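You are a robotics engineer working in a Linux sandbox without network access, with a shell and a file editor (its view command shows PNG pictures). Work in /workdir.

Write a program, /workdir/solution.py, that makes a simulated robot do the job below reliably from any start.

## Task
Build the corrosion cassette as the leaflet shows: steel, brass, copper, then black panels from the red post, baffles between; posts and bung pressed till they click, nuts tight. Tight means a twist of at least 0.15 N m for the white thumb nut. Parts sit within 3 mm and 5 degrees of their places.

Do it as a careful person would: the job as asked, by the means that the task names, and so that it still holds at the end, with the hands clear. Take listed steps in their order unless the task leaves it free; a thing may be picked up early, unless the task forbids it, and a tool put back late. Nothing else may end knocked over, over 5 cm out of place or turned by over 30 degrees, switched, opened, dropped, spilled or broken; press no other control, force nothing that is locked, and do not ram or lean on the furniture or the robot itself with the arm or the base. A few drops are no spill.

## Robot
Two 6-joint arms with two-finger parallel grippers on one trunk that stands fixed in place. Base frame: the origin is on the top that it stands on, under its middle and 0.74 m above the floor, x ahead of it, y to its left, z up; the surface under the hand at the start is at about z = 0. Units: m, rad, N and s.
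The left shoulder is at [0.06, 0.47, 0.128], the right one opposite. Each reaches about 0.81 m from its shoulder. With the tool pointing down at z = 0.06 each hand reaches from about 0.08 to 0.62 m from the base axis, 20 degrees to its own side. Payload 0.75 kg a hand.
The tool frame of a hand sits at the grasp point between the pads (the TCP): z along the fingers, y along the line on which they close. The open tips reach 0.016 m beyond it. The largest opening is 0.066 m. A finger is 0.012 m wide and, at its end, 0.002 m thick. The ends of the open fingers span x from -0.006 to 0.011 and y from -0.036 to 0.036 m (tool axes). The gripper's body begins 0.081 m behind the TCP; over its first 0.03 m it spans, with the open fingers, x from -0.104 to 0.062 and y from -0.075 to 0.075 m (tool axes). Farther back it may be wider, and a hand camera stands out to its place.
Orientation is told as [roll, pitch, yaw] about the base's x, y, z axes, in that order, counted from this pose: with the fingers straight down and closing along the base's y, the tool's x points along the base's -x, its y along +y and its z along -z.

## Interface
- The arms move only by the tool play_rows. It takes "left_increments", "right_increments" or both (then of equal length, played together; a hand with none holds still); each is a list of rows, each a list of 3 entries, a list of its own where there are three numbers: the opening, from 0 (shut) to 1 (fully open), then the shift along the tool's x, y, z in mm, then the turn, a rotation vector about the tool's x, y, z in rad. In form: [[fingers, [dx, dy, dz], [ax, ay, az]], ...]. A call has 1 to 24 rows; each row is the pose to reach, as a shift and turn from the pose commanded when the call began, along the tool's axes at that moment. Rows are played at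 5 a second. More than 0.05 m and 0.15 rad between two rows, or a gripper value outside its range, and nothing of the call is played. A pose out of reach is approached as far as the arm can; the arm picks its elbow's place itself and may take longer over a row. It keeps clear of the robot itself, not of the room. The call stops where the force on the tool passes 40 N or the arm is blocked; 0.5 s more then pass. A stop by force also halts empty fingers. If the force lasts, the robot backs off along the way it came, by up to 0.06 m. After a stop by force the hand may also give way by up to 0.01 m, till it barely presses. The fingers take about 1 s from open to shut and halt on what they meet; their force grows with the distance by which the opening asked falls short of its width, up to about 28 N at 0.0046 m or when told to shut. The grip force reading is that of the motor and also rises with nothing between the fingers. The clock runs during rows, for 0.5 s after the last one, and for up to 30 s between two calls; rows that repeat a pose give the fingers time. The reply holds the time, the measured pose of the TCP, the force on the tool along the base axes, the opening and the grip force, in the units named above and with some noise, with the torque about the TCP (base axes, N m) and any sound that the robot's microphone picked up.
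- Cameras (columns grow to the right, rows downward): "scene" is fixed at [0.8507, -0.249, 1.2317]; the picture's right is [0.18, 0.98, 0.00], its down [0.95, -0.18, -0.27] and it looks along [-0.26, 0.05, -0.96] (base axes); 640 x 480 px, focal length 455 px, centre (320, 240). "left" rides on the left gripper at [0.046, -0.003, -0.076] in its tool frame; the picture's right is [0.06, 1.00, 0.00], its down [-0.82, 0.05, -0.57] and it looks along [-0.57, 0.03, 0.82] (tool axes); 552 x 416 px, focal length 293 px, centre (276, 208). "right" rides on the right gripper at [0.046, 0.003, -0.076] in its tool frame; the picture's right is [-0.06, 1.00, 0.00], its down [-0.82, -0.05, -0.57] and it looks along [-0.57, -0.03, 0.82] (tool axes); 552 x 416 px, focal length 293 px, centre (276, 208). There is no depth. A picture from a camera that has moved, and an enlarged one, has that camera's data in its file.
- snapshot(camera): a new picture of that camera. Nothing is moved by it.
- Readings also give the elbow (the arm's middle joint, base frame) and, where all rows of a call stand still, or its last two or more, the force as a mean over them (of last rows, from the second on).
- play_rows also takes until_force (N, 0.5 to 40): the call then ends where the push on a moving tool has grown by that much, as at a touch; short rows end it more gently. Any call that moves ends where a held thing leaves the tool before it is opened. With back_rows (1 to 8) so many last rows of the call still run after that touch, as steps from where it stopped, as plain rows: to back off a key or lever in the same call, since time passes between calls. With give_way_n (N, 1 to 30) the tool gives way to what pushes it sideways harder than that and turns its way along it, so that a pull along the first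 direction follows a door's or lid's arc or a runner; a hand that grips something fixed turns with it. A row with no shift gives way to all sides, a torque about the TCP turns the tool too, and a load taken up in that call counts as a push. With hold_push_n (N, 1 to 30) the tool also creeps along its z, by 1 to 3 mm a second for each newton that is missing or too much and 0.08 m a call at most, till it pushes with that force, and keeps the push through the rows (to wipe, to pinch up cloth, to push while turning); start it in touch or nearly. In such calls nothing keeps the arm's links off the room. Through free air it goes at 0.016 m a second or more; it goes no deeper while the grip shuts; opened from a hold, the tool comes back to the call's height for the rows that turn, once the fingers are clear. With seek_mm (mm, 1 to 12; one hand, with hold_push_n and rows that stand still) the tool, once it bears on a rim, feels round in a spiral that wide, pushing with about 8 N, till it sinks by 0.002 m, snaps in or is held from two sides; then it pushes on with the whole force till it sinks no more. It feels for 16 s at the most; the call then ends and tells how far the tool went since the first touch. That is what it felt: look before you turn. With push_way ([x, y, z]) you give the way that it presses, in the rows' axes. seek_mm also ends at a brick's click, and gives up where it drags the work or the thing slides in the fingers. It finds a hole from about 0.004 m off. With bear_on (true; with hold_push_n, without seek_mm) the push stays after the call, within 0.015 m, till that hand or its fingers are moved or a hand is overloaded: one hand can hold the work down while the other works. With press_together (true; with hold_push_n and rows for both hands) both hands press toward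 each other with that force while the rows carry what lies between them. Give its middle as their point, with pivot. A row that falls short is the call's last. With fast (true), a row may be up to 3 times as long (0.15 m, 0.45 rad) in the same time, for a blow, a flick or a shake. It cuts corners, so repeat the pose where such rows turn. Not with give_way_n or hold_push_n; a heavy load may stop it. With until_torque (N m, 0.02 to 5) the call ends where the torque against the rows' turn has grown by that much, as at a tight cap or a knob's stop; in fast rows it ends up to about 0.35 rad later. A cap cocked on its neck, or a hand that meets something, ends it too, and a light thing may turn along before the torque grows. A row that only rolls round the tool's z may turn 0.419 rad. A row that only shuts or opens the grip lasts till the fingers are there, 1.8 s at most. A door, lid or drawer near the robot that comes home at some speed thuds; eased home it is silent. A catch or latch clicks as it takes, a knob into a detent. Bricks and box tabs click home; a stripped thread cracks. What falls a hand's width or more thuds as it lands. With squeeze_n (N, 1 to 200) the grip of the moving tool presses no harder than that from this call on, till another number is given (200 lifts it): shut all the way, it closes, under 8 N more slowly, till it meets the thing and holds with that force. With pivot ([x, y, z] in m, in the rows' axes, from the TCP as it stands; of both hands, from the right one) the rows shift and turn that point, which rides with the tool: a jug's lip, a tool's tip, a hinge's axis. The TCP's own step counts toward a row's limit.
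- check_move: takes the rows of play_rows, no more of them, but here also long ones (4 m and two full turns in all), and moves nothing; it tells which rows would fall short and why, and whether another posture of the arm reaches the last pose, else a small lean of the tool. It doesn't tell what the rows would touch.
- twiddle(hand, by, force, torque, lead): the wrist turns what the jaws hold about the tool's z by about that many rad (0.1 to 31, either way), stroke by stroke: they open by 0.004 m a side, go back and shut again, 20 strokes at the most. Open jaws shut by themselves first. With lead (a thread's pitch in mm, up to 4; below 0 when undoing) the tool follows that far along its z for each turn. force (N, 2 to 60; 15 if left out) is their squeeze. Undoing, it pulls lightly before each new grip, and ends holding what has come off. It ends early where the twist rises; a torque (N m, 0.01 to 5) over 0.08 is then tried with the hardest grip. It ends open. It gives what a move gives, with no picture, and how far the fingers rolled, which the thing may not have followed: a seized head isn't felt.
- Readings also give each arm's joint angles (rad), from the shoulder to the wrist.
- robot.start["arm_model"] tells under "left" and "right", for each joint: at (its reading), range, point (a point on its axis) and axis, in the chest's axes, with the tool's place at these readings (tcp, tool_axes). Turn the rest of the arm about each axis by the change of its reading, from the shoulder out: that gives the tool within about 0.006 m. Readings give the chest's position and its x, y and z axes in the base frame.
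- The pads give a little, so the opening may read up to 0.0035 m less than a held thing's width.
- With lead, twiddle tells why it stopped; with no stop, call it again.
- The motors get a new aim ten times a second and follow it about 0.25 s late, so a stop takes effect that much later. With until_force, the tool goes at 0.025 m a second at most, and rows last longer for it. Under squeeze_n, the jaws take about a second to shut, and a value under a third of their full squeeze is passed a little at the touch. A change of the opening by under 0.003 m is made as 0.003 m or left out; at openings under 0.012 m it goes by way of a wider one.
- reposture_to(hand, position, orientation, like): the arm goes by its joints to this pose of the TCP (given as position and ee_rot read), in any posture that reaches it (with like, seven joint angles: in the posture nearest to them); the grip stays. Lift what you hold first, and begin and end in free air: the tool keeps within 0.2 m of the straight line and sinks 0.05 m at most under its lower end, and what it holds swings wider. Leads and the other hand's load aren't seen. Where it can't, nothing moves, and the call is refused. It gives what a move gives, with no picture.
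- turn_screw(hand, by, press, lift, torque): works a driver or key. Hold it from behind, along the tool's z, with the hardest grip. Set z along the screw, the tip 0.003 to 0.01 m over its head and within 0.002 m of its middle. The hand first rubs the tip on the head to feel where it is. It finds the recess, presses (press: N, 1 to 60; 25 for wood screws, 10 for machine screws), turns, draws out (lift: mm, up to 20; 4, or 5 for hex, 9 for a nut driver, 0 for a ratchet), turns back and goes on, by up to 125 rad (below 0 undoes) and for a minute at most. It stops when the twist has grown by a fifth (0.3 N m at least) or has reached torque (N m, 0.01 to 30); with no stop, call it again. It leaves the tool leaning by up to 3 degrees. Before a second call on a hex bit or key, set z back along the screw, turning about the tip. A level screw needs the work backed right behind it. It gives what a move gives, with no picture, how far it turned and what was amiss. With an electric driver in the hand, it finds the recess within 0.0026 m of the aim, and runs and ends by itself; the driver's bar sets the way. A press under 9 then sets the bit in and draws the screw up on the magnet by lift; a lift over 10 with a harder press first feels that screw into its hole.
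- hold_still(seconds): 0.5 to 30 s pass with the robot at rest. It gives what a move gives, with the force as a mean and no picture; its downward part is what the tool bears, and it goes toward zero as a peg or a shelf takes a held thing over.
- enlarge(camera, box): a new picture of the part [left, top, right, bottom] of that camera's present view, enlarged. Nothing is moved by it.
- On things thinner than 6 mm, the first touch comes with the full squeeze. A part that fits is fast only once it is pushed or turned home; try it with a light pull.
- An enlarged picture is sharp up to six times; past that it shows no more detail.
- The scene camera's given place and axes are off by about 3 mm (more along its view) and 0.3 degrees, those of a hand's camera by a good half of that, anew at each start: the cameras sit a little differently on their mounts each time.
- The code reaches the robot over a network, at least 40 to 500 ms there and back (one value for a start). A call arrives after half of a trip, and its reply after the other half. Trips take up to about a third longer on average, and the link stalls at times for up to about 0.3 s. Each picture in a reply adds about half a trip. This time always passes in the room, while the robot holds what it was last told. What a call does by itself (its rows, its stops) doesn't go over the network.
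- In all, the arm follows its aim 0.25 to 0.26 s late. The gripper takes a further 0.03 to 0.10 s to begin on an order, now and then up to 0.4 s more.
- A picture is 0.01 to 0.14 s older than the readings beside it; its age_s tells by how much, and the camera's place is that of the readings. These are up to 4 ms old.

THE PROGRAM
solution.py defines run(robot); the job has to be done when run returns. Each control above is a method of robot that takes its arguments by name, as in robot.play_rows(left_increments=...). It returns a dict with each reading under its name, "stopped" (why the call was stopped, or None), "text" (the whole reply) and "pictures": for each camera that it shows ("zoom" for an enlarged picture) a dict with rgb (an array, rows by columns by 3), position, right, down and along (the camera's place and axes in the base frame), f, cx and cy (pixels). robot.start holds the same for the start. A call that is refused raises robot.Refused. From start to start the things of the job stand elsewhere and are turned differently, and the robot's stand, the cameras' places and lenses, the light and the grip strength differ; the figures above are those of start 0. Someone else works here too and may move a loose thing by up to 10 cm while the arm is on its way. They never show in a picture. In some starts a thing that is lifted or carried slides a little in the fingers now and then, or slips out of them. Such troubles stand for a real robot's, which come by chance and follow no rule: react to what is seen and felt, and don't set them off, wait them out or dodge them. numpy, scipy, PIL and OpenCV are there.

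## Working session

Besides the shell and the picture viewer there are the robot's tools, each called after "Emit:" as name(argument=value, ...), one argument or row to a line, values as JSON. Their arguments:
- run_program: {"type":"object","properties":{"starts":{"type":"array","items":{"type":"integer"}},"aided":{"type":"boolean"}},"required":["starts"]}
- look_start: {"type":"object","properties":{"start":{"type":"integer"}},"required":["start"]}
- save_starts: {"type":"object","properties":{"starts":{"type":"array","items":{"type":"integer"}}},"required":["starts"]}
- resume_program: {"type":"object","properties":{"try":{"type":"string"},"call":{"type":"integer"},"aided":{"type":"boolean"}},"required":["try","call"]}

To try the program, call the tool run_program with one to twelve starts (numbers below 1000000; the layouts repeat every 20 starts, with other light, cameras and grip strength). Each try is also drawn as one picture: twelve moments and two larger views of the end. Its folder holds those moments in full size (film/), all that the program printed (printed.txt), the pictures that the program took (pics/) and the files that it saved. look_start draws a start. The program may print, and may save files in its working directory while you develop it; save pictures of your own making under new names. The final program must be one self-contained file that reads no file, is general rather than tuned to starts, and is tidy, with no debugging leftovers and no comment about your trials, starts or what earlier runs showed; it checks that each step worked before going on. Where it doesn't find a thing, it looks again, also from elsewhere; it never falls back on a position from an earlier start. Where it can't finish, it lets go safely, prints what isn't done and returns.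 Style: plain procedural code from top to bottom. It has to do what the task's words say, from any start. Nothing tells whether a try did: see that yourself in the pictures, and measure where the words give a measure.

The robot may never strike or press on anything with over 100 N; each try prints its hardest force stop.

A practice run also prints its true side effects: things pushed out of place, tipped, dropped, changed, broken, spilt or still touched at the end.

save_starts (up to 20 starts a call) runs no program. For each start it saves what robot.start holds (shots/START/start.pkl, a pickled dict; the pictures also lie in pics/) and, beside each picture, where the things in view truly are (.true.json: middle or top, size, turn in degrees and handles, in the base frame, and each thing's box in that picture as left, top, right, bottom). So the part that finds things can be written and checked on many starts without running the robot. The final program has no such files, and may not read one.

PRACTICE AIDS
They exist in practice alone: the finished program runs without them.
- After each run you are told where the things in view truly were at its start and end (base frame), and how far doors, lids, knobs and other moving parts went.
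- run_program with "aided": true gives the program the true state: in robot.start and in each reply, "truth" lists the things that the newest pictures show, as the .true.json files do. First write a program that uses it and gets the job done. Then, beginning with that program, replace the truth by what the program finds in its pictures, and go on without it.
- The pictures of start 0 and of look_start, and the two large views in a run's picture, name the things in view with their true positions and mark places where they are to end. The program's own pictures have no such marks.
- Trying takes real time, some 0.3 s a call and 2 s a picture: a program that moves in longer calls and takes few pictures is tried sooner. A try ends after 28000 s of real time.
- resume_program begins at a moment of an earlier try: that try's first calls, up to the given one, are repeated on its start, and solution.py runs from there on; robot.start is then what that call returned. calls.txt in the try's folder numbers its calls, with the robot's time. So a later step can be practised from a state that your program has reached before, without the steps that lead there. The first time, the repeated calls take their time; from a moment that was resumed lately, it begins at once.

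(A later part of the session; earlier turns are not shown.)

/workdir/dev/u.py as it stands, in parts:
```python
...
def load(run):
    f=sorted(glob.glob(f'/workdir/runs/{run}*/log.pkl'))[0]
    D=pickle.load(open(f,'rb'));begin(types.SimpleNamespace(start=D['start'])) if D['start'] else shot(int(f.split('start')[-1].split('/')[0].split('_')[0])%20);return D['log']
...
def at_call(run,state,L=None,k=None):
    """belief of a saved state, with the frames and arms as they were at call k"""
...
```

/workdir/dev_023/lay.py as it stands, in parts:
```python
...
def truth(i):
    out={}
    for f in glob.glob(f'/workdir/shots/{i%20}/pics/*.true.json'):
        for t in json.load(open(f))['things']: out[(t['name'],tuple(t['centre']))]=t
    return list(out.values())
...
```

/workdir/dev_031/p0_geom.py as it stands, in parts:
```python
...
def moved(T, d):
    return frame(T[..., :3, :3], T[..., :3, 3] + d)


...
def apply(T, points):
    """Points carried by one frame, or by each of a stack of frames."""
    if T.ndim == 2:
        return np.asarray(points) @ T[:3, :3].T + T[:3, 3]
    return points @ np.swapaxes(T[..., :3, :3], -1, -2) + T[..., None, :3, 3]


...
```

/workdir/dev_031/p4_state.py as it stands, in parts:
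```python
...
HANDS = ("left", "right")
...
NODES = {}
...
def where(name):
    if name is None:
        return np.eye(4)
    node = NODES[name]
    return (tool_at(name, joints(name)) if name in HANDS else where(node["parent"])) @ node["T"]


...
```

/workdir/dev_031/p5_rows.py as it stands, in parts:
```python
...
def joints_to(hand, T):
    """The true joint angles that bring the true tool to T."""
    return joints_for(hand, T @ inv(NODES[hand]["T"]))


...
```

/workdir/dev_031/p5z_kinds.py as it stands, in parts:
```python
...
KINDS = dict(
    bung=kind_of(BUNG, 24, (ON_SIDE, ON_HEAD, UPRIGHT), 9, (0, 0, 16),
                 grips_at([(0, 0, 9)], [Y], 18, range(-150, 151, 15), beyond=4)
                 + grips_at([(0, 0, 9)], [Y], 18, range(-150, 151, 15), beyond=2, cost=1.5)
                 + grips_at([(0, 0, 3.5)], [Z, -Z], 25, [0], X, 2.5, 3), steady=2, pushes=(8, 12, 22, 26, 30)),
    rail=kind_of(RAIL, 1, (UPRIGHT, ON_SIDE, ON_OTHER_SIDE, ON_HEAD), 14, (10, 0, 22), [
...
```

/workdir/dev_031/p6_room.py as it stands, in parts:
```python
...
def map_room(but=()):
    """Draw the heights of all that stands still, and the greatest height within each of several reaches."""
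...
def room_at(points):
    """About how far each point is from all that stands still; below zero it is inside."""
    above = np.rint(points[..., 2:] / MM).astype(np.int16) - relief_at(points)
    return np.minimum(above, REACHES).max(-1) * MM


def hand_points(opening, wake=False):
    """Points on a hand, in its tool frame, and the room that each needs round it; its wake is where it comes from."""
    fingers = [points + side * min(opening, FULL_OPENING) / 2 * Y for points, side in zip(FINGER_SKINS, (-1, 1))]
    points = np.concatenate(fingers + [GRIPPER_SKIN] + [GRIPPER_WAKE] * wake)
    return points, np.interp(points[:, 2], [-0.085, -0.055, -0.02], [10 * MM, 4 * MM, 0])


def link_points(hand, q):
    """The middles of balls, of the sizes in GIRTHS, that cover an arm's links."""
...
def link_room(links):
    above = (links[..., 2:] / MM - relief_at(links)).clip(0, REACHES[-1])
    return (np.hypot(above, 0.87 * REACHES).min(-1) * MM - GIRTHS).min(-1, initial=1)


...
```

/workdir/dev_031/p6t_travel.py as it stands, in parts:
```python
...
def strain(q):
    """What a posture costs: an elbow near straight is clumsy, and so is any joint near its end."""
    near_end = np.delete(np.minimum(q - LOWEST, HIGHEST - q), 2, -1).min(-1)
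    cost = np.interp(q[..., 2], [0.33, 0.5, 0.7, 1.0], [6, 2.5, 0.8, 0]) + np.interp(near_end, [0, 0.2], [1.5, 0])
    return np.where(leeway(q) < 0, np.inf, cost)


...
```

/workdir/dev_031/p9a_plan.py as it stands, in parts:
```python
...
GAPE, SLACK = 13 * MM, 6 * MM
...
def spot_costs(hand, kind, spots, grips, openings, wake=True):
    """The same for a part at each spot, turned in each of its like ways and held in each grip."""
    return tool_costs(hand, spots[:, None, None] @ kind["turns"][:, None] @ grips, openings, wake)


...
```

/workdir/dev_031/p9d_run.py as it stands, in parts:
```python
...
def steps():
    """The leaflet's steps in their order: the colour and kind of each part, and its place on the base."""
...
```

```bash
cd /workdir/dev; cat p4_state.py; cat lay.py; ls ../runs | tail -20; cat ../runs/031_start173/log.txt | tail -30
```

```text
# ---------------------------------------------------------------- the arms

HANDS = ("left", "right")
OTHER = {"left": "right", "right": "left"}
SIDE = {"left": 1, "right": -1}
UPPER, FORE, TOOL, CRANK = 0.3059, 0.300, 0.1997, 0.1963
LOWEST = np.array([-2.6, -1.2, 0.33, -2.8, 0.3, -2.93])
HIGHEST = np.array([2.6, 1.36, 2.7, 2.8, 2.1, 2.93])
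ARM = {}
LINK = {}


def about(axis, angles):
    c, s = np.cos(angles)[..., None, None], np.sin(angles)[..., None, None]
    return c * np.eye(3) + s * np.cross(np.eye(3), axis) + (1 - c) * np.outer(axis, axis)


def chain(hand, q):
    """For joint angles q (waist, shoulder, elbow, forearm, wrist, roll): tool frame, elbow, wrist and axes."""
    q = np.asarray(q, float)
    waist = about(Z, q[..., 0])
    upper = waist @ about(Y, q[..., 1])
    fore = upper @ about(Y, q[..., 2]) @ about(Z, q[..., 3])
    tool = fore @ about(Y, q[..., 4]) @ about(Z, q[..., 5])
    elbow = ARM[hand]["shoulder"] + UPPER * upper[..., 2]
    wrist = elbow + FORE * fore[..., 2]
    axes = (waist[..., 2], waist[..., 1], waist[..., 1], fore[..., 2], fore[..., 1], tool[..., 2])
    return frame(tool, wrist + TOOL * tool[..., 2]), elbow, wrist, axes


def tool_at(hand, q):
    return chain(hand, q)[0]


def joint_motions(hand, q):
    """The motion of the tool for a unit turn of each joint."""
    _, elbow, wrist, axes = chain(hand, q)
    points = 2 * [ARM[hand]["shoulder"]] + [elbow] + 3 * [wrist]
    return np.array([np.r_[np.cross(p, a), a] for p, a in zip(points, axes)]).T


def joints_for(hand, T):
    """Joint angles for one tool frame or a stack of them; out of reach, the elbow comes out straight."""
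    w = T[..., :3, 3] - TOOL * T[..., :3, 2] - ARM[hand]["shoulder"]
    waist = np.arctan2(w[..., 1], w[..., 0])
    bend = np.arccos(np.clip(((w ** 2).sum(-1) - UPPER ** 2 - FORE ** 2) / (2 * UPPER * FORE), -1, 1))
    lean = np.arctan2(np.hypot(w[..., 0], w[..., 1]), w[..., 2])
    lean = lean - np.arctan2(FORE * np.sin(bend), UPPER + FORE * np.cos(bend))
    M = about(Y, -lean - bend) @ about(Z, -waist) @ T[..., :3, :3]
    return np.stack([waist, lean, bend, np.arctan2(M[..., 1, 2], M[..., 0, 2]), np.arccos(np.clip(M[..., 2, 2], -1, 1)),
                     np.arctan2(M[..., 2, 1], -M[..., 2, 0])], -1)


def leeway(q):
    """How far the nearest joint is from the end of its useful range."""
    return np.minimum(q - LOWEST, HIGHEST - q).min(-1)


def take_readings(reply):
    """Keep a reply, and the joint angles that agree best with its joint and pose readings."""
    LINK["reply"] = reply
    for hand in HANDS:
        r, sign = reply[hand + "_joint angles"], -SIDE[hand]
        q = np.array([sign * r[0], r[1] + CRANK, r[3] - CRANK, sign * r[4], r[5], sign * r[6]])
        read = frame(Rotation.from_euler("xyz", reply[hand + "_ee_rot"]).as_matrix() @ DOWN, reply[hand + "_position"])
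        T, weights = tool_at(hand, q), np.array([10, 10, 10, 1, 1, 1])
        J = weights[:, None] * (adjoint(inv(T)) @ joint_motions(hand, q))
        q = q + np.linalg.solve(J.T @ J + np.eye(6), J.T @ (weights * step_of(inv(T) @ read)))
        ARM[hand].update(q=q, read=read, width=reply[hand + "_width"])


# ---------------------------------------------------------------- belief: one Kalman filter over all frames

NODES = {}
BELIEF = dict(P=np.zeros((0, 0)))


def doubt(millimetres, degrees):
    return np.diag(np.r_[np.ones(3) * millimetres * MM, np.radians(np.ones(3) * degrees)] ** 2)


def upright_doubt(T, millimetres, degrees):
    """A doubt that is given along the room's axes, as a step in the axes of T."""
    back = np.kron(np.eye(2), T[:3, :3].T)
    return back @ doubt(np.array(millimetres), np.array(degrees)) @ back.T


FLEX = doubt(1.0, 0.3)


def set_node(name, T, spread, parent=None, **more):
    """Begin anew with a frame of which nothing else is known."""
    if name not in NODES:
        size = len(BELIEF["P"])
        BELIEF["P"] = np.pad(BELIEF["P"], (0, 6))
        NODES[name] = dict(at=slice(size, size + 6))
    node, P = NODES[name], BELIEF["P"]
    node.update(T=T, parent=parent, **more)
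    P[node["at"]], P[:, node["at"]] = 0, 0
    P[node["at"], node["at"]] = spread


def loosen(name, spread):
    BELIEF["P"][NODES[name]["at"], NODES[name]["at"]] += spread


def joints(hand):
    """The joint angles as they truly are."""
    return ARM[hand]["q"] + NODES[hand + " joints"]["offsets"]


def where(name):
    if name is None:
        return np.eye(4)
    node = NODES[name]
    return (tool_at(name, joints(name)) if name in HANDS else where(node["parent"])) @ node["T"]


def sway(name):
    """How a frame moves in the room with each entry of the belief."""
    if name is None:
        return np.zeros((6, len(BELIEF["P"])))
    J = sway(NODES[name]["parent"])
    J[:, NODES[name]["at"]] += adjoint(where(name))
    if name in HANDS:
        J[:, NODES[name + " joints"]["at"]] += joint_motions(name, joints(name))
    return J


def sway_against(name, other):
    return adjoint(inv(where(name))) @ (sway(name) - sway(other))


def spread_against(name, other):
    H = sway_against(name, other)
    return H @ BELIEF["P"] @ H.T


def learn(H, information, pull):
    """Take in a measurement of H times the belief, given by its information matrix and vector."""
    P = BELIEF["P"]
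    gain = P @ H.T @ np.linalg.inv(np.eye(len(H)) + information @ H @ P @ H.T)
    change = gain @ pull
    P = P - gain @ information @ H @ P
    BELIEF["P"] = (P + P.T) / 2
    for node in NODES.values():
        if "offsets" in node:
            node["offsets"] = node["offsets"] + change[node["at"]]
        else:
            node["T"] = node["T"] @ frame_of(change[node["at"]])


def attach(name, parent):
    """From now on a frame rides with another one (or with the room)."""
    node, H, P = NODES[name], sway_against(name, parent), BELIEF["P"]
    node.update(T=inv(where(parent)) @ where(name), parent=parent)
    P[node["at"]] = H @ P
    P[:, node["at"]] = P @ H.T


def forget_flex(hand, before):
    """What the arm bends beyond its joint offsets holds only near one posture."""
    step = step_of(inv(before) @ ARM[hand]["read"])
    keep = np.exp(-(np.linalg.norm(step[:3]) / 0.5 + np.linalg.norm(step[3:]) / 2.0))
    node, P = NODES[hand], BELIEF["P"]
    node["T"] = frame_of(keep * step_of(node["T"]))
    P[node["at"]] *= keep
    P[:, node["at"]] *= keep
    loosen(hand, (1 - keep ** 2) * FLEX)


def call(control, **arguments):
    reply = getattr(LINK["robot"], control)(**arguments)
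    LINK["clicks"] += any(sound in str(reply.get("heard")) for sound in ("snap", "click"))
    if "left_position" in reply:
        before = {hand: ARM[hand]["read"] for hand in HANDS}
        take_readings(reply)
        for hand in HANDS:
            forget_flex(hand, before[hand])
    return reply


def begin(robot):
    start = robot.start
    LINK.update({"robot": robot, "first pictures": start["pictures"], "clicks": 0})
    NODES.clear()
    BELIEF["P"] = np.zeros((0, 0))
    for hand in HANDS:
        ARM[hand] = dict(shoulder=np.add(start["arm_model"][hand]["point"][1], start["chest position"]),
                         opening=FULL_OPENING, holds=None)
    take_readings(start)
    set_node("scene lens", camera_frame(start["pictures"]["scene"]), doubt([3, 3, 5], 0.3))
    for hand in HANDS:
        begin_drive(hand)
        set_node(hand + " joints", None, np.diag(np.radians([1.2, 0.6, 0.6, 3, 3, 3]) ** 2), offsets=np.zeros(6))
        set_node(hand, np.eye(4), FLEX)
        ARM[hand]["mount"] = inv(ARM[hand]["read"]) @ camera_frame(start["pictures"][hand])
        set_node(hand + " lens", ARM[hand]["mount"], doubt(1.7, 0.25), hand)
import json,glob,numpy as np
def truth(i):
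    out={}
    for f in glob.glob(f'/workdir/shots/{i%20}/pics/*.true.json'):
        for t in json.load(open(f))['things']: out[(t['name'],tuple(t['centre']))]=t
    return list(out.values())
if __name__=='__main__':
  for i in range(20):
    b=[t for t in truth(i) if t['name']=='cassette base'][0]
    a=np.radians(b['yaw']);R=np.array([[np.cos(a),-np.sin(a)],[np.sin(a),np.cos(a)]]);c=np.array(b['centre'][:2])
    s=f"{i:2d} {c} {b['yaw']:5.0f} "
    for n,p in dict(red=(-148,0),green=(148,0),bung=(-80,-48),tag=(70,-52),s0=(-100,0),mid=(0,0),s10=(100,0)).items():
        q=c+R@np.array(p)/1000
        s+=f"{n} {np.hypot(*(q-[.06,.47]))*1000:.0f}/{np.hypot(*(q-[.06,-.47]))*1000:.0f} "
    print(s)
027_start13
027_start17
027_start2
027_start6
028_start0
028_start13
028_start17
028_start6
029_start160
029_start161
029_start164
029_start167
030_start170
030_start172
030_start174
030_start176
031_start173
031_start175
031_start177
031_start178
[106] > draw_back
[118]   fit scene base True 0.92 350 [-0.0, 0.0, -0.1] [-0.1, 0.0, 0.0]
[118]   fit scene board True 0.86 350 [0.0, -0.0, 0.1] [0.1, 0.1, 0.0]
[118]   fit scene rack True 0.89 350 [0.0, -0.0, -0.0] [-0.0, 0.1, 0.0]
[118]   fit scene panel 0 True 0.88 93 [-0.1, 0.0, 0.0] [0.0, 0.0, -0.0]
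[118]   fit scene panel 1 True 0.89 94 [-0.1, 0.0, 0.0] [-0.1, 0.0, 0.0]
[118]   fit scene panel 2 True 0.97 96 [-0.1, 0.0, 0.0] [0.0, 0.1, -0.0]
[118]   fit scene panel 4 True 0.97 95 [-0.1, 0.1, 0.0] [0.1, 0.1, -0.0]
[118]   fit scene panel 5 True 0.94 94 [-0.0, -0.1, -0.0] [-0.1, -0.0, 0.0]
[118]   fit scene panel 6 True 0.97 91 [-0.0, 0.0, 0.0] [0.0, 0.0, 0.0]
[118]   fit scene panel 7 True 0.94 92 [-0.0, -0.0, -0.0] [0.0, 0.0, 0.0]
[118]   fit scene panel 8 True 0.94 94 [-0.0, -0.0, 0.0] [0.0, 0.0, -0.0]
[118]   fit scene panel 9 True 0.94 91 [-0.1, -0.0, 0.0] [-0.0, 0.1, 0.0]
[118]   fit scene panel 10 True 0.98 89 [-0.1, 0.1, 0.0] [-0.0, 0.1, -0.0]
[118]   fit scene panel 11 True 0.89 90 [-0.1, 0.0, 0.0] [-0.0, 0.1, 0.0]
[118]   fit scene tag True 0.85 59 [-0.0, 0.0, 0.0] [0.0, 0.1, 0.0]
[118]   fit scene keeper True 0.95 350 [-0.0, 0.0, -0.2] [0.0, -0.1, -0.0]
[118]   fit scene red post True 0.98 125 [-0.2, 0.1, 0.0] [0.1, 0.1, 0.0]
[118]   fit scene green post True 0.97 116 [-0.1, 0.0, -0.0] [0.0, 0.1, 0.0]
[118]   fit scene rail 1 True 0.89 350 [-0.0, -0.0, 0.1] [0.0, -0.0, 0.0]
[118]   fit scene rail 2 True 0.8 350 [-0.0, -0.0, -0.0] [-0.1, -0.0, -0.0]
[118]   fit scene nut 1 True 0.97 98 [0.0, 0.0, 0.2] [0.0, -0.1, 0.0]
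[118]   fit scene nut 2 True 0.93 119 [0.0, -0.0, 0.2] [-0.1, 0.0, -0.0]
[118]   fit scene bung True 0.83 114 [-0.1, 0.2, 0.0] [0.1, 0.0, -0.0]
[118] > do_step orange bung 
[118] STEP 0 orange bung t 236.2 real 372
[118] TROUBLE there is no way to handle the bung
[118] > let_go_safely
[118] > draw_back
[120] time 391.19
```

```bash
cd /workdir/dev; cat > d13.py <<'EOF'
exec(open('/workdir/dev/u.py').read())
L=load('031_start173')
import glob
print(glob.glob('/workdir/runs/031_start173/*.pkl'))
at_call('031_start173','b0_46')
for n in NODES:
    if NODES[n].get('known'):
        T=where(n);print(n,T[:3,3]*1000,T[:3,0],T[:3,2])
name='bung';goal=steps()[0][2]
kind=KINDS['bung']
for but in (['bung'],['bung','rail 1'],['bung','rail 1','nut 1','board']):
    map_room(but)
    for hand in HANDS:
        tools=where(name)[None][:,None,None]@kind['turns'][:,None]@kind['grips']
        q=joints_to(hand,tools);st=strain(q)
        c=spot_costs(hand,kind,where(name)[None],kind['grips'],kind['widths']+GAPE)
        print(but,hand,'finite strain',np.isfinite(st).sum(),'finite cost',np.isfinite(c).sum(),c.min())
        if hand=='left' and len(but)==1:
            tilt=np.degrees(np.arccos(-tools[...,2,2]))
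            ok=np.isfinite(st)
            print(sorted(np.round(tilt[ok]))[:20])
            for idx in np.argwhere(ok):
                idx=tuple(idx)
                if tilt[idx]<75:
                    pts,needs=hand_points(kind['widths'][idx[-1]]+GAPE,True)
                    room=room_at(apply(tools[idx],pts))-needs
                    k=room.argmin()
                    print(idx,round(tilt[idx]),tools[idx][:3,2],tools[idx][:3,1],round(q[idx][2],2),round(room.min()*1000),pts[k]*1000,apply(tools[idx],pts[k])*1000,strain(joints_to(hand,moved(tools[idx],0.04*Z))),link_room(link_points(hand,q[idx])))
EOF
python3 d13.py 2>&1 | cut -c1-220 | head -120
```

```text
['/workdir/runs/031_start173/b0_58.pkl', '/workdir/runs/031_start173/b0_70.pkl', '/workdir/runs/031_start173/m_94.pkl', '/workdir/runs/031_start173/b0_82.pkl', '/workdir/runs/031_start173/b0_106.pkl', '/workdir/runs/031_
base [502.17  24.51   0.13] [0.03 1.   0.  ] [-0. -0.  1.]
rack [ 540.63 -319.01   -0.11] [-0.02  1.   -0.  ] [0. 0. 1.]
board [521.94 321.54  -0.1 ] [1.   0.02 0.  ] [-0. -0.  1.]
leaflet [324.82  26.86   0.11] [ 1.    0.04 -0.  ] [0. 0. 1.]
panel 0 [ 466.76 -383.34    5.91] [-0.02  1.   -0.  ] [0. 0. 1.]
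panel 1 [ 466.01 -341.35    5.9 ] [-0.02  1.   -0.  ] [0. 0. 1.]
panel 2 [ 465.27 -299.35    5.9 ] [-0.02  1.   -0.  ] [0. 0. 1.]
panel 4 [ 541.75 -382.      5.9 ] [-0.02  1.   -0.  ] [0. 0. 1.]
panel 5 [ 541.   -340.01    5.9 ] [-0.02  1.   -0.  ] [0. 0. 1.]
panel 6 [ 540.25 -298.02    5.89] [-0.02  1.   -0.  ] [0. 0. 1.]
panel 7 [ 539.51 -256.02    5.89] [-0.02  1.   -0.  ] [0. 0. 1.]
panel 8 [ 616.74 -380.67    5.89] [-0.02  1.   -0.  ] [0. 0. 1.]
panel 9 [ 615.99 -338.67    5.89] [-0.02  1.   -0.  ] [0. 0. 1.]
panel 10 [ 615.24 -296.68    5.89] [-0.02  1.   -0.  ] [0. 0. 1.]
panel 11 [ 614.49 -254.69    5.88] [-0.02  1.   -0.  ] [0. 0. 1.]
tag [ 388.11 -291.72    5.91] [-0.02  1.   -0.  ] [-0.  0.  1.]
keeper [522.1  321.56  13.66] [1.   0.02 0.  ] [-0. -0.  1.]
red post [399.83 370.42  19.9 ] [ 1.    0.02 -0.  ] [0. 0. 1.]
green post [461.85 371.93  19.9 ] [ 1.    0.02 -0.  ] [0. 0. 1.]
rail 1 [630.3  121.07   3.64] [-0.18  0.98  0.02] [-0.   -0.02  1.  ]
rail 2 [522.49 274.99   5.89] [1.   0.02 0.  ] [-0.    0.02  1.  ]
nut 1 [700.82 154.07   1.13] [-0.81  0.58  0.12] [ 0.13 -0.02  0.99]
nut 2 [526.27 373.67   6.56] [ 0.43 -0.9  -0.03] [ 0.04 -0.01  1.  ]
bung [687.33  59.81   9.15] [-0.98  0.2  -0.  ] [ 0.2   0.98 -0.03]
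['bung'] left finite strain 27 finite cost 0 inf
[np.float64(48.0), np.float64(48.0), np.float64(48.0), np.float64(48.0), np.float64(53.0), np.float64(53.0), np.float64(53.0), np.float64(53.0), np.float64(60.0), np.float64(60.0), np.float64(60.0), np.float64(60.0), np.
(np.int64(0), np.int64(2), np.int64(13)) 71 [ 0.46 -0.83 -0.33] [ 0.49 -0.07  0.87] 0.59 -66 [ 18. -75. -77.] [622.64 156.05 -32.42] 2.4168634867828818 0.012285823455384495
(np.int64(0), np.int64(2), np.int64(16)) 60 [ 0.85 -0.19 -0.5 ] [ 0.49 -0.07  0.87] 0.6 -41 [  18.  -75. -101.] [559.53 110.28  -0.3 ] 2.211806743549324 0.028591796561986266
(np.int64(0), np.int64(2), np.int64(37)) 60 [ 0.85 -0.19 -0.5 ] [ 0.49 -0.07  0.87] 0.62 -39 [  -6.  -75. -101.] [553.01  87.16   1.47] 1.994023606781411 0.02934248565934313
(np.int64(0), np.int64(3), np.int64(14)) 53 [ 0.5  -0.63 -0.59] [ 0.7  -0.12  0.71] 0.48 -17 [ 18. -43. -56.] [633.25 128.25  13.16] 4.147481236185742 0.045000000000000005
(np.int64(0), np.int64(3), np.int64(15)) 48 [ 0.61 -0.41 -0.67] [ 0.7  -0.12  0.71] 0.45 -19 [ 21.5 -41.  -35.5] [638.35 109.83   7.86] 5.374041786411662 0.045000000000000005
(np.int64(0), np.int64(3), np.int64(35)) 53 [ 0.5  -0.63 -0.59] [ 0.7  -0.12  0.71] 0.5 -15 [ 18. -43. -56.] [632.26 129.51  14.35] 3.6598891198453747 0.045000000000000005
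(np.int64(0), np.int64(3), np.int64(36)) 48 [ 0.61 -0.41 -0.67] [ 0.7  -0.12  0.71] 0.47 -18 [ 21.5 -41.  -35.5] [637.13 110.66   9.2 ] 4.833181917324795 0.045000000000000005
(np.int64(0), np.int64(14), np.int64(4)) 60 [ 0.85 -0.19 -0.5 ] [-0.49  0.07 -0.87] 0.63 -39 [  18.   75. -101.] [553.5   80.91   0.66] 1.8132146564874765 0.033114827465608815
(np.int64(0), np.int64(14), np.int64(25)) 60 [ 0.85 -0.19 -0.5 ] [-0.49  0.07 -0.87] 0.65 -40 [  18.   75. -101.] [551.8   81.29   1.66] 1.6044200802811537 0.033560540016197266
(np.int64(0), np.int64(14), np.int64(42)) 60 [ 0.85 -0.19 -0.5 ] [ 0.2   0.98 -0.03] 0.59 -22 [  62.   11. -107.] [559.18 101.24  17.6 ] 2.3611762672044203 0.028217399567743648
(np.int64(0), np.int64(14), np.int64(43)) 60 [ 0.85 -0.19 -0.5 ] [-0.2  -0.98  0.03] 0.62 -59 [-104.  -24.  -94.] [549.08 115.   -30.88] 2.0224301873897015 0.027993508387413456
(np.int64(0), np.int64(15), np.int64(5)) 48 [ 0.61 -0.41 -0.67] [-0.7   0.12 -0.71] 0.46 -18 [ -6.3   38.66 -30.35] [639.71  99.12   8.01] 4.886356123986751 0.045000000000000005
(np.int64(0), np.int64(15), np.int64(6)) 53 [ 0.5  -0.63 -0.59] [-0.7   0.12 -0.71] 0.48 -24 [-20.    58.33 -71.67] [618.96 146.11   8.58] 4.348328294783832 0.045000000000000005
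(np.int64(0), np.int64(15), np.int64(26)) 48 [ 0.61 -0.41 -0.67] [-0.7   0.12 -0.71] 0.48 -17 [ -6.3   38.66 -30.35] [638.49  99.95   9.36] 4.3686912658820924 0.045000000000000005
(np.int64(0), np.int64(15), np.int64(27)) 53 [ 0.5  -0.63 -0.59] [-0.7   0.12 -0.71] 0.5 -18 [ -4.31  41.56 -43.19] [635.63 115.35  10.67] 3.8543941707989644 0.045000000000000005
['bung'] right finite strain 0 finite cost 0 inf
['bung', 'rail 1'] left finite strain 27 finite cost 0 inf
['bung', 'rail 1'] right finite strain 0 finite cost 0 inf
['bung', 'rail 1', 'nut 1', 'board'] left finite strain 27 finite cost 0 inf
['bung', 'rail 1', 'nut 1', 'board'] right finite strain 0 finite cost 0 inf
```

```bash
cd /workdir/dev; cat p2_parts.py; ls ../runs/*/survey.pkl; ls ../runs | grep -E "start(13|11|19)$"; python3 - <<'EOF'
from lay import truth
for t in truth(13): print(t['name'],t['centre'],t.get('yaw'))
EOF
grep -n "bung" ../runs/028_start13/log.txt | head -5;  grep -n "bung" ../runs/031_start173/log.txt | head
```

```text
# ---------------------------------------------------------------- the kit

def tooth(x0, x1, y0, y1, z0, z1):
    outline_xz = ((x0, z0), (x1, z0), (x1, z1 - 3), (x1 - 2, z1), (x0 + 2, z1), (x0, z1 - 3))
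    return solid([(x, y, z) for y in (y0, y1) for x, z in outline_xz])


def comb(slots, end, y0, y1, z0, z1):
    sides = [-end] + [x + side * 1.9 for x in slots for side in (-1, 1)] + [end]
    return [tooth(a, b, y0, y1, z0, z1) for a, b in zip(sides[::2], sides[1::2])]


def tag_holder(x, y, z):
    profile = ((1.9, 0), (6.2, 0), (6.2, 10.7), (4.1, 13.7), (3.9, 13.7), (1.9, 10.7))
    walls = [solid([(x + end, y + side * b, z + c) for end in (-21, 21) for b, c in profile]) for side in (-1, 1)]
    return walls + [box(x + a, x + a + 3, y - 6.4, y + 6.4, z, z + 13.7) for a in (-24, 21)]


def fingertip(side):
    body = solid([(x, side * y, z) for x, y, z in (
        (7.5, 0.05, 16.6), (-1.7, 0, 15.3), (7.5, 2.05, 16.6), (-1.7, 2, 15.3),
        (16.1, 17.45, -23.4), (16.1, 3.65, -23.4), (-16.3, 3.95, -23.4), (-16.3, 16.15, -23.4))])
    return shape([dict(body, lines=[(a, b) for a, b in body["lines"] if max(a[2], b[2]) > 0])])


SLOTS = range(-100, 101, 20)
RACK_SLOTS = [(x, y) for y in (75, 0, -75) for x in (-63, -21, 21, 63)]
CUPS = ((-120.6, 52), (-58.6, 52))

BASE = shape(
    [box(-170, 170, -64, 64, 0, 18)] + tag_holder(70, -52, 18)
    + [rod(3, 18, 30.6, x, y) for x in (-119, 119) for y in (-24, 24)],
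    [line for x in (-148, 148) for line in circle(16.85, 18, x) + circle(10, 18, x) + square(5.6, 18, x)]
    + circle(11.85, 18, -80, -48) + circle(7, 18, -80, -48))
RAIL = shape(
    [box(-127, -111, -7, 7, 0, 22), box(111, 127, -7, 7, 0, 22), box(-111, 111, -2, 7, 0, 8),
     solid([(x, y, z) for x in (-111, 111) for y, z in ((-7, 0), (-7, 22), (-4, 22), (-2, 19.7), (-2, 0))])]
    + comb(SLOTS, 111, -2, 7, 8, 21.9), circle(4.4, 22, -119) + circle(4.4, 22, 119))
PANEL = shape([box(-1.5, 1.5, -25, 25, 0, 60)])
TAG = shape([box(-20, 20, -1.5, 1.5, 0, 42)])
POST = shape([box(-5, 5, -5, 5, -13, 0), rod(9, 0, 69), rod(4, 69, 94.5)])
KEEPER = shape([box(-160, 160, -10, 10, 0, 12)], circle(5.4, 12, -148) + circle(5.4, 12, 148))
NUT = shape([rod(9, 0, 8), rod(13.7, 8, 20), rod(12.75, 19, 21)], circle(4.25, 21.05))
BUNG = shape([rod(4, -9, -7), rod(5, -8, 0), rod(9, 0, 15), rod(8, 14, 16)])
RACK = shape([box(-94.4, 94.4, -135, 194, 0, 6)] + tag_holder(30, 152, 6)
             + [t for y in (-75, 0, 75) for t in comb((-63, -21, 21, 63), 75, y - 18, y + 18, 6, 20.2)])
BOARD = shape([box(-160.3, 169, -104.4, 84.6, 0, 6), rod(8.5, 6, 20, 123, 52)] + [rod(11.5, 6, 20, x, y) for x, y in CUPS])
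SHEET = frame(turn(Y, -30))
LEAFLET = shape([solid(apply(SHEET, [(x, y, z) for x in (-3, 0) for y in (-210, 210) for z in (1, 298)])),
                 box(-150, -5, -210, 210, 0, 2, False)])

FINGER_SECTIONS = ((16, -1.7, 7.5, 0, 2.1), (-35.5, -22.5, 21.5, 6, 25.5), (-56, -27, 26, 8, 27))
FINGERS = [shape([solid([(x, side * y, z) for z, x0, x1, y0, y1 in FINGER_SECTIONS for x in (x0, x1) for y in (y0, y1)]),
                  box(-19, 18, side * 8, side * 27.5, -77, -56)]) for side in (-1, 1)]
FINGERTIPS = [fingertip(side) for side in (-1, 1)]
GRIPPER = shape([box(-20, 18, -75, 75, -101, -77), box(-20, -6, -75, 75, -77, -71), box(-40, 28, -23, 23, -137, -86),
                 box(18, 44, -5, 5, -93, -84),
                 solid([(x, y, z) for y in (-11, 11) for x, z in ((40, -84), (53, -75), (62, -87), (49, -96))]),
                 solid([(x, y, z) for y in (-24, 24) for x, z in ((-104, -94), (-117, -117), (-76, -138), (-66, -113))]),
                 box(-76, -40, -15, 15, -136, -113), box(-30, 30, -30, 30, -215, -137)])
LINKS = [shape([box(-28, 28, -35, 35, -25, length + 25)]) for length in (306, 300)]
FOOT = shape([rod(110, 0, 15), rod(75, 15, 90)])
../runs/010_start0/survey.pkl
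../runs/010_start1/survey.pkl
../runs/010_start2/survey.pkl
../runs/010_start3/survey.pkl
../runs/010_start4/survey.pkl
../runs/010_start5/survey.pkl
../runs/010_start6/survey.pkl
../runs/010_start7/survey.pkl
../runs/010_start8/survey.pkl
../runs/010_start9/survey.pkl
026_start11
027_start13
028_start13
cassette base [0.499, 0.026, 0.016] 89.0
slotted rail [0.627, 0.122, 0.014] -79.0
slotted rail [0.519, 0.277, 0.017] -178.0
steel panel [0.539, -0.297, 0.036] 91.0
steel panel [0.614, -0.337, 0.036] 91.0
white baffle [0.465, -0.382, 0.036] 91.0
brass panel [0.613, -0.253, 0.036] 91.0
brass panel [0.465, -0.34, 0.036] 91.0
white baffle [0.54, -0.381, 0.036] 91.0
copper panel [0.615, -0.379, 0.036] 91.0
copper panel [0.538, -0.255, 0.036] 91.0
white baffle [0.464, -0.298, 0.036] 91.0
anodised panel [0.614, -0.295, 0.036] 91.0
anodised panel [0.539, -0.339, 0.036] 91.0
keeper bar [0.518, 0.323, 0.02] -178.0
purple lot tag [0.386, -0.291, 0.027] 91.0
29:[16] > find_loose bung 
30:[17]   fit scene bung True 0.81 150 [-0.0, -0.3, 0.0] [-1.8, 0.6, -0.0]
187:[131]   fit scene bung True 0.83 100 [-0.0, 0.2, 0.1] [0.1, -0.1, -0.0]
270:[199]   fit scene bung True 0.83 99 [-0.0, 0.2, 0.1] [0.1, -0.1, 0.0]
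304:[220]   fit scene bung True 0.81 101 [-0.0, 0.2, 0.1] [0.1, -0.1, 0.0]
29:[16] > find_loose bung 
30:[17]   fit scene bung True 0.81 154 [0.2, -0.7, 0.1] [-1.6, 0.5, -0.0]
77:[46] > do_step orange bung 
78:[46] STEP 0 orange bung t 122.7 real 163
79:[46] TROUBLE there is no way to handle the bung
104:[58]   fit scene bung True 0.85 105 [-0.1, 0.3, 0.0] [0.2, 0.1, 0.0]
105:[58] > do_step orange bung 
106:[58] STEP 0 orange bung t 143.4 real 211
107:[58] TROUBLE there is no way to handle the bung
132:[70]   fit scene bung True 0.81 107 [-0.1, 0.2, 0.0] [0.1, 0.1, -0.0]
```

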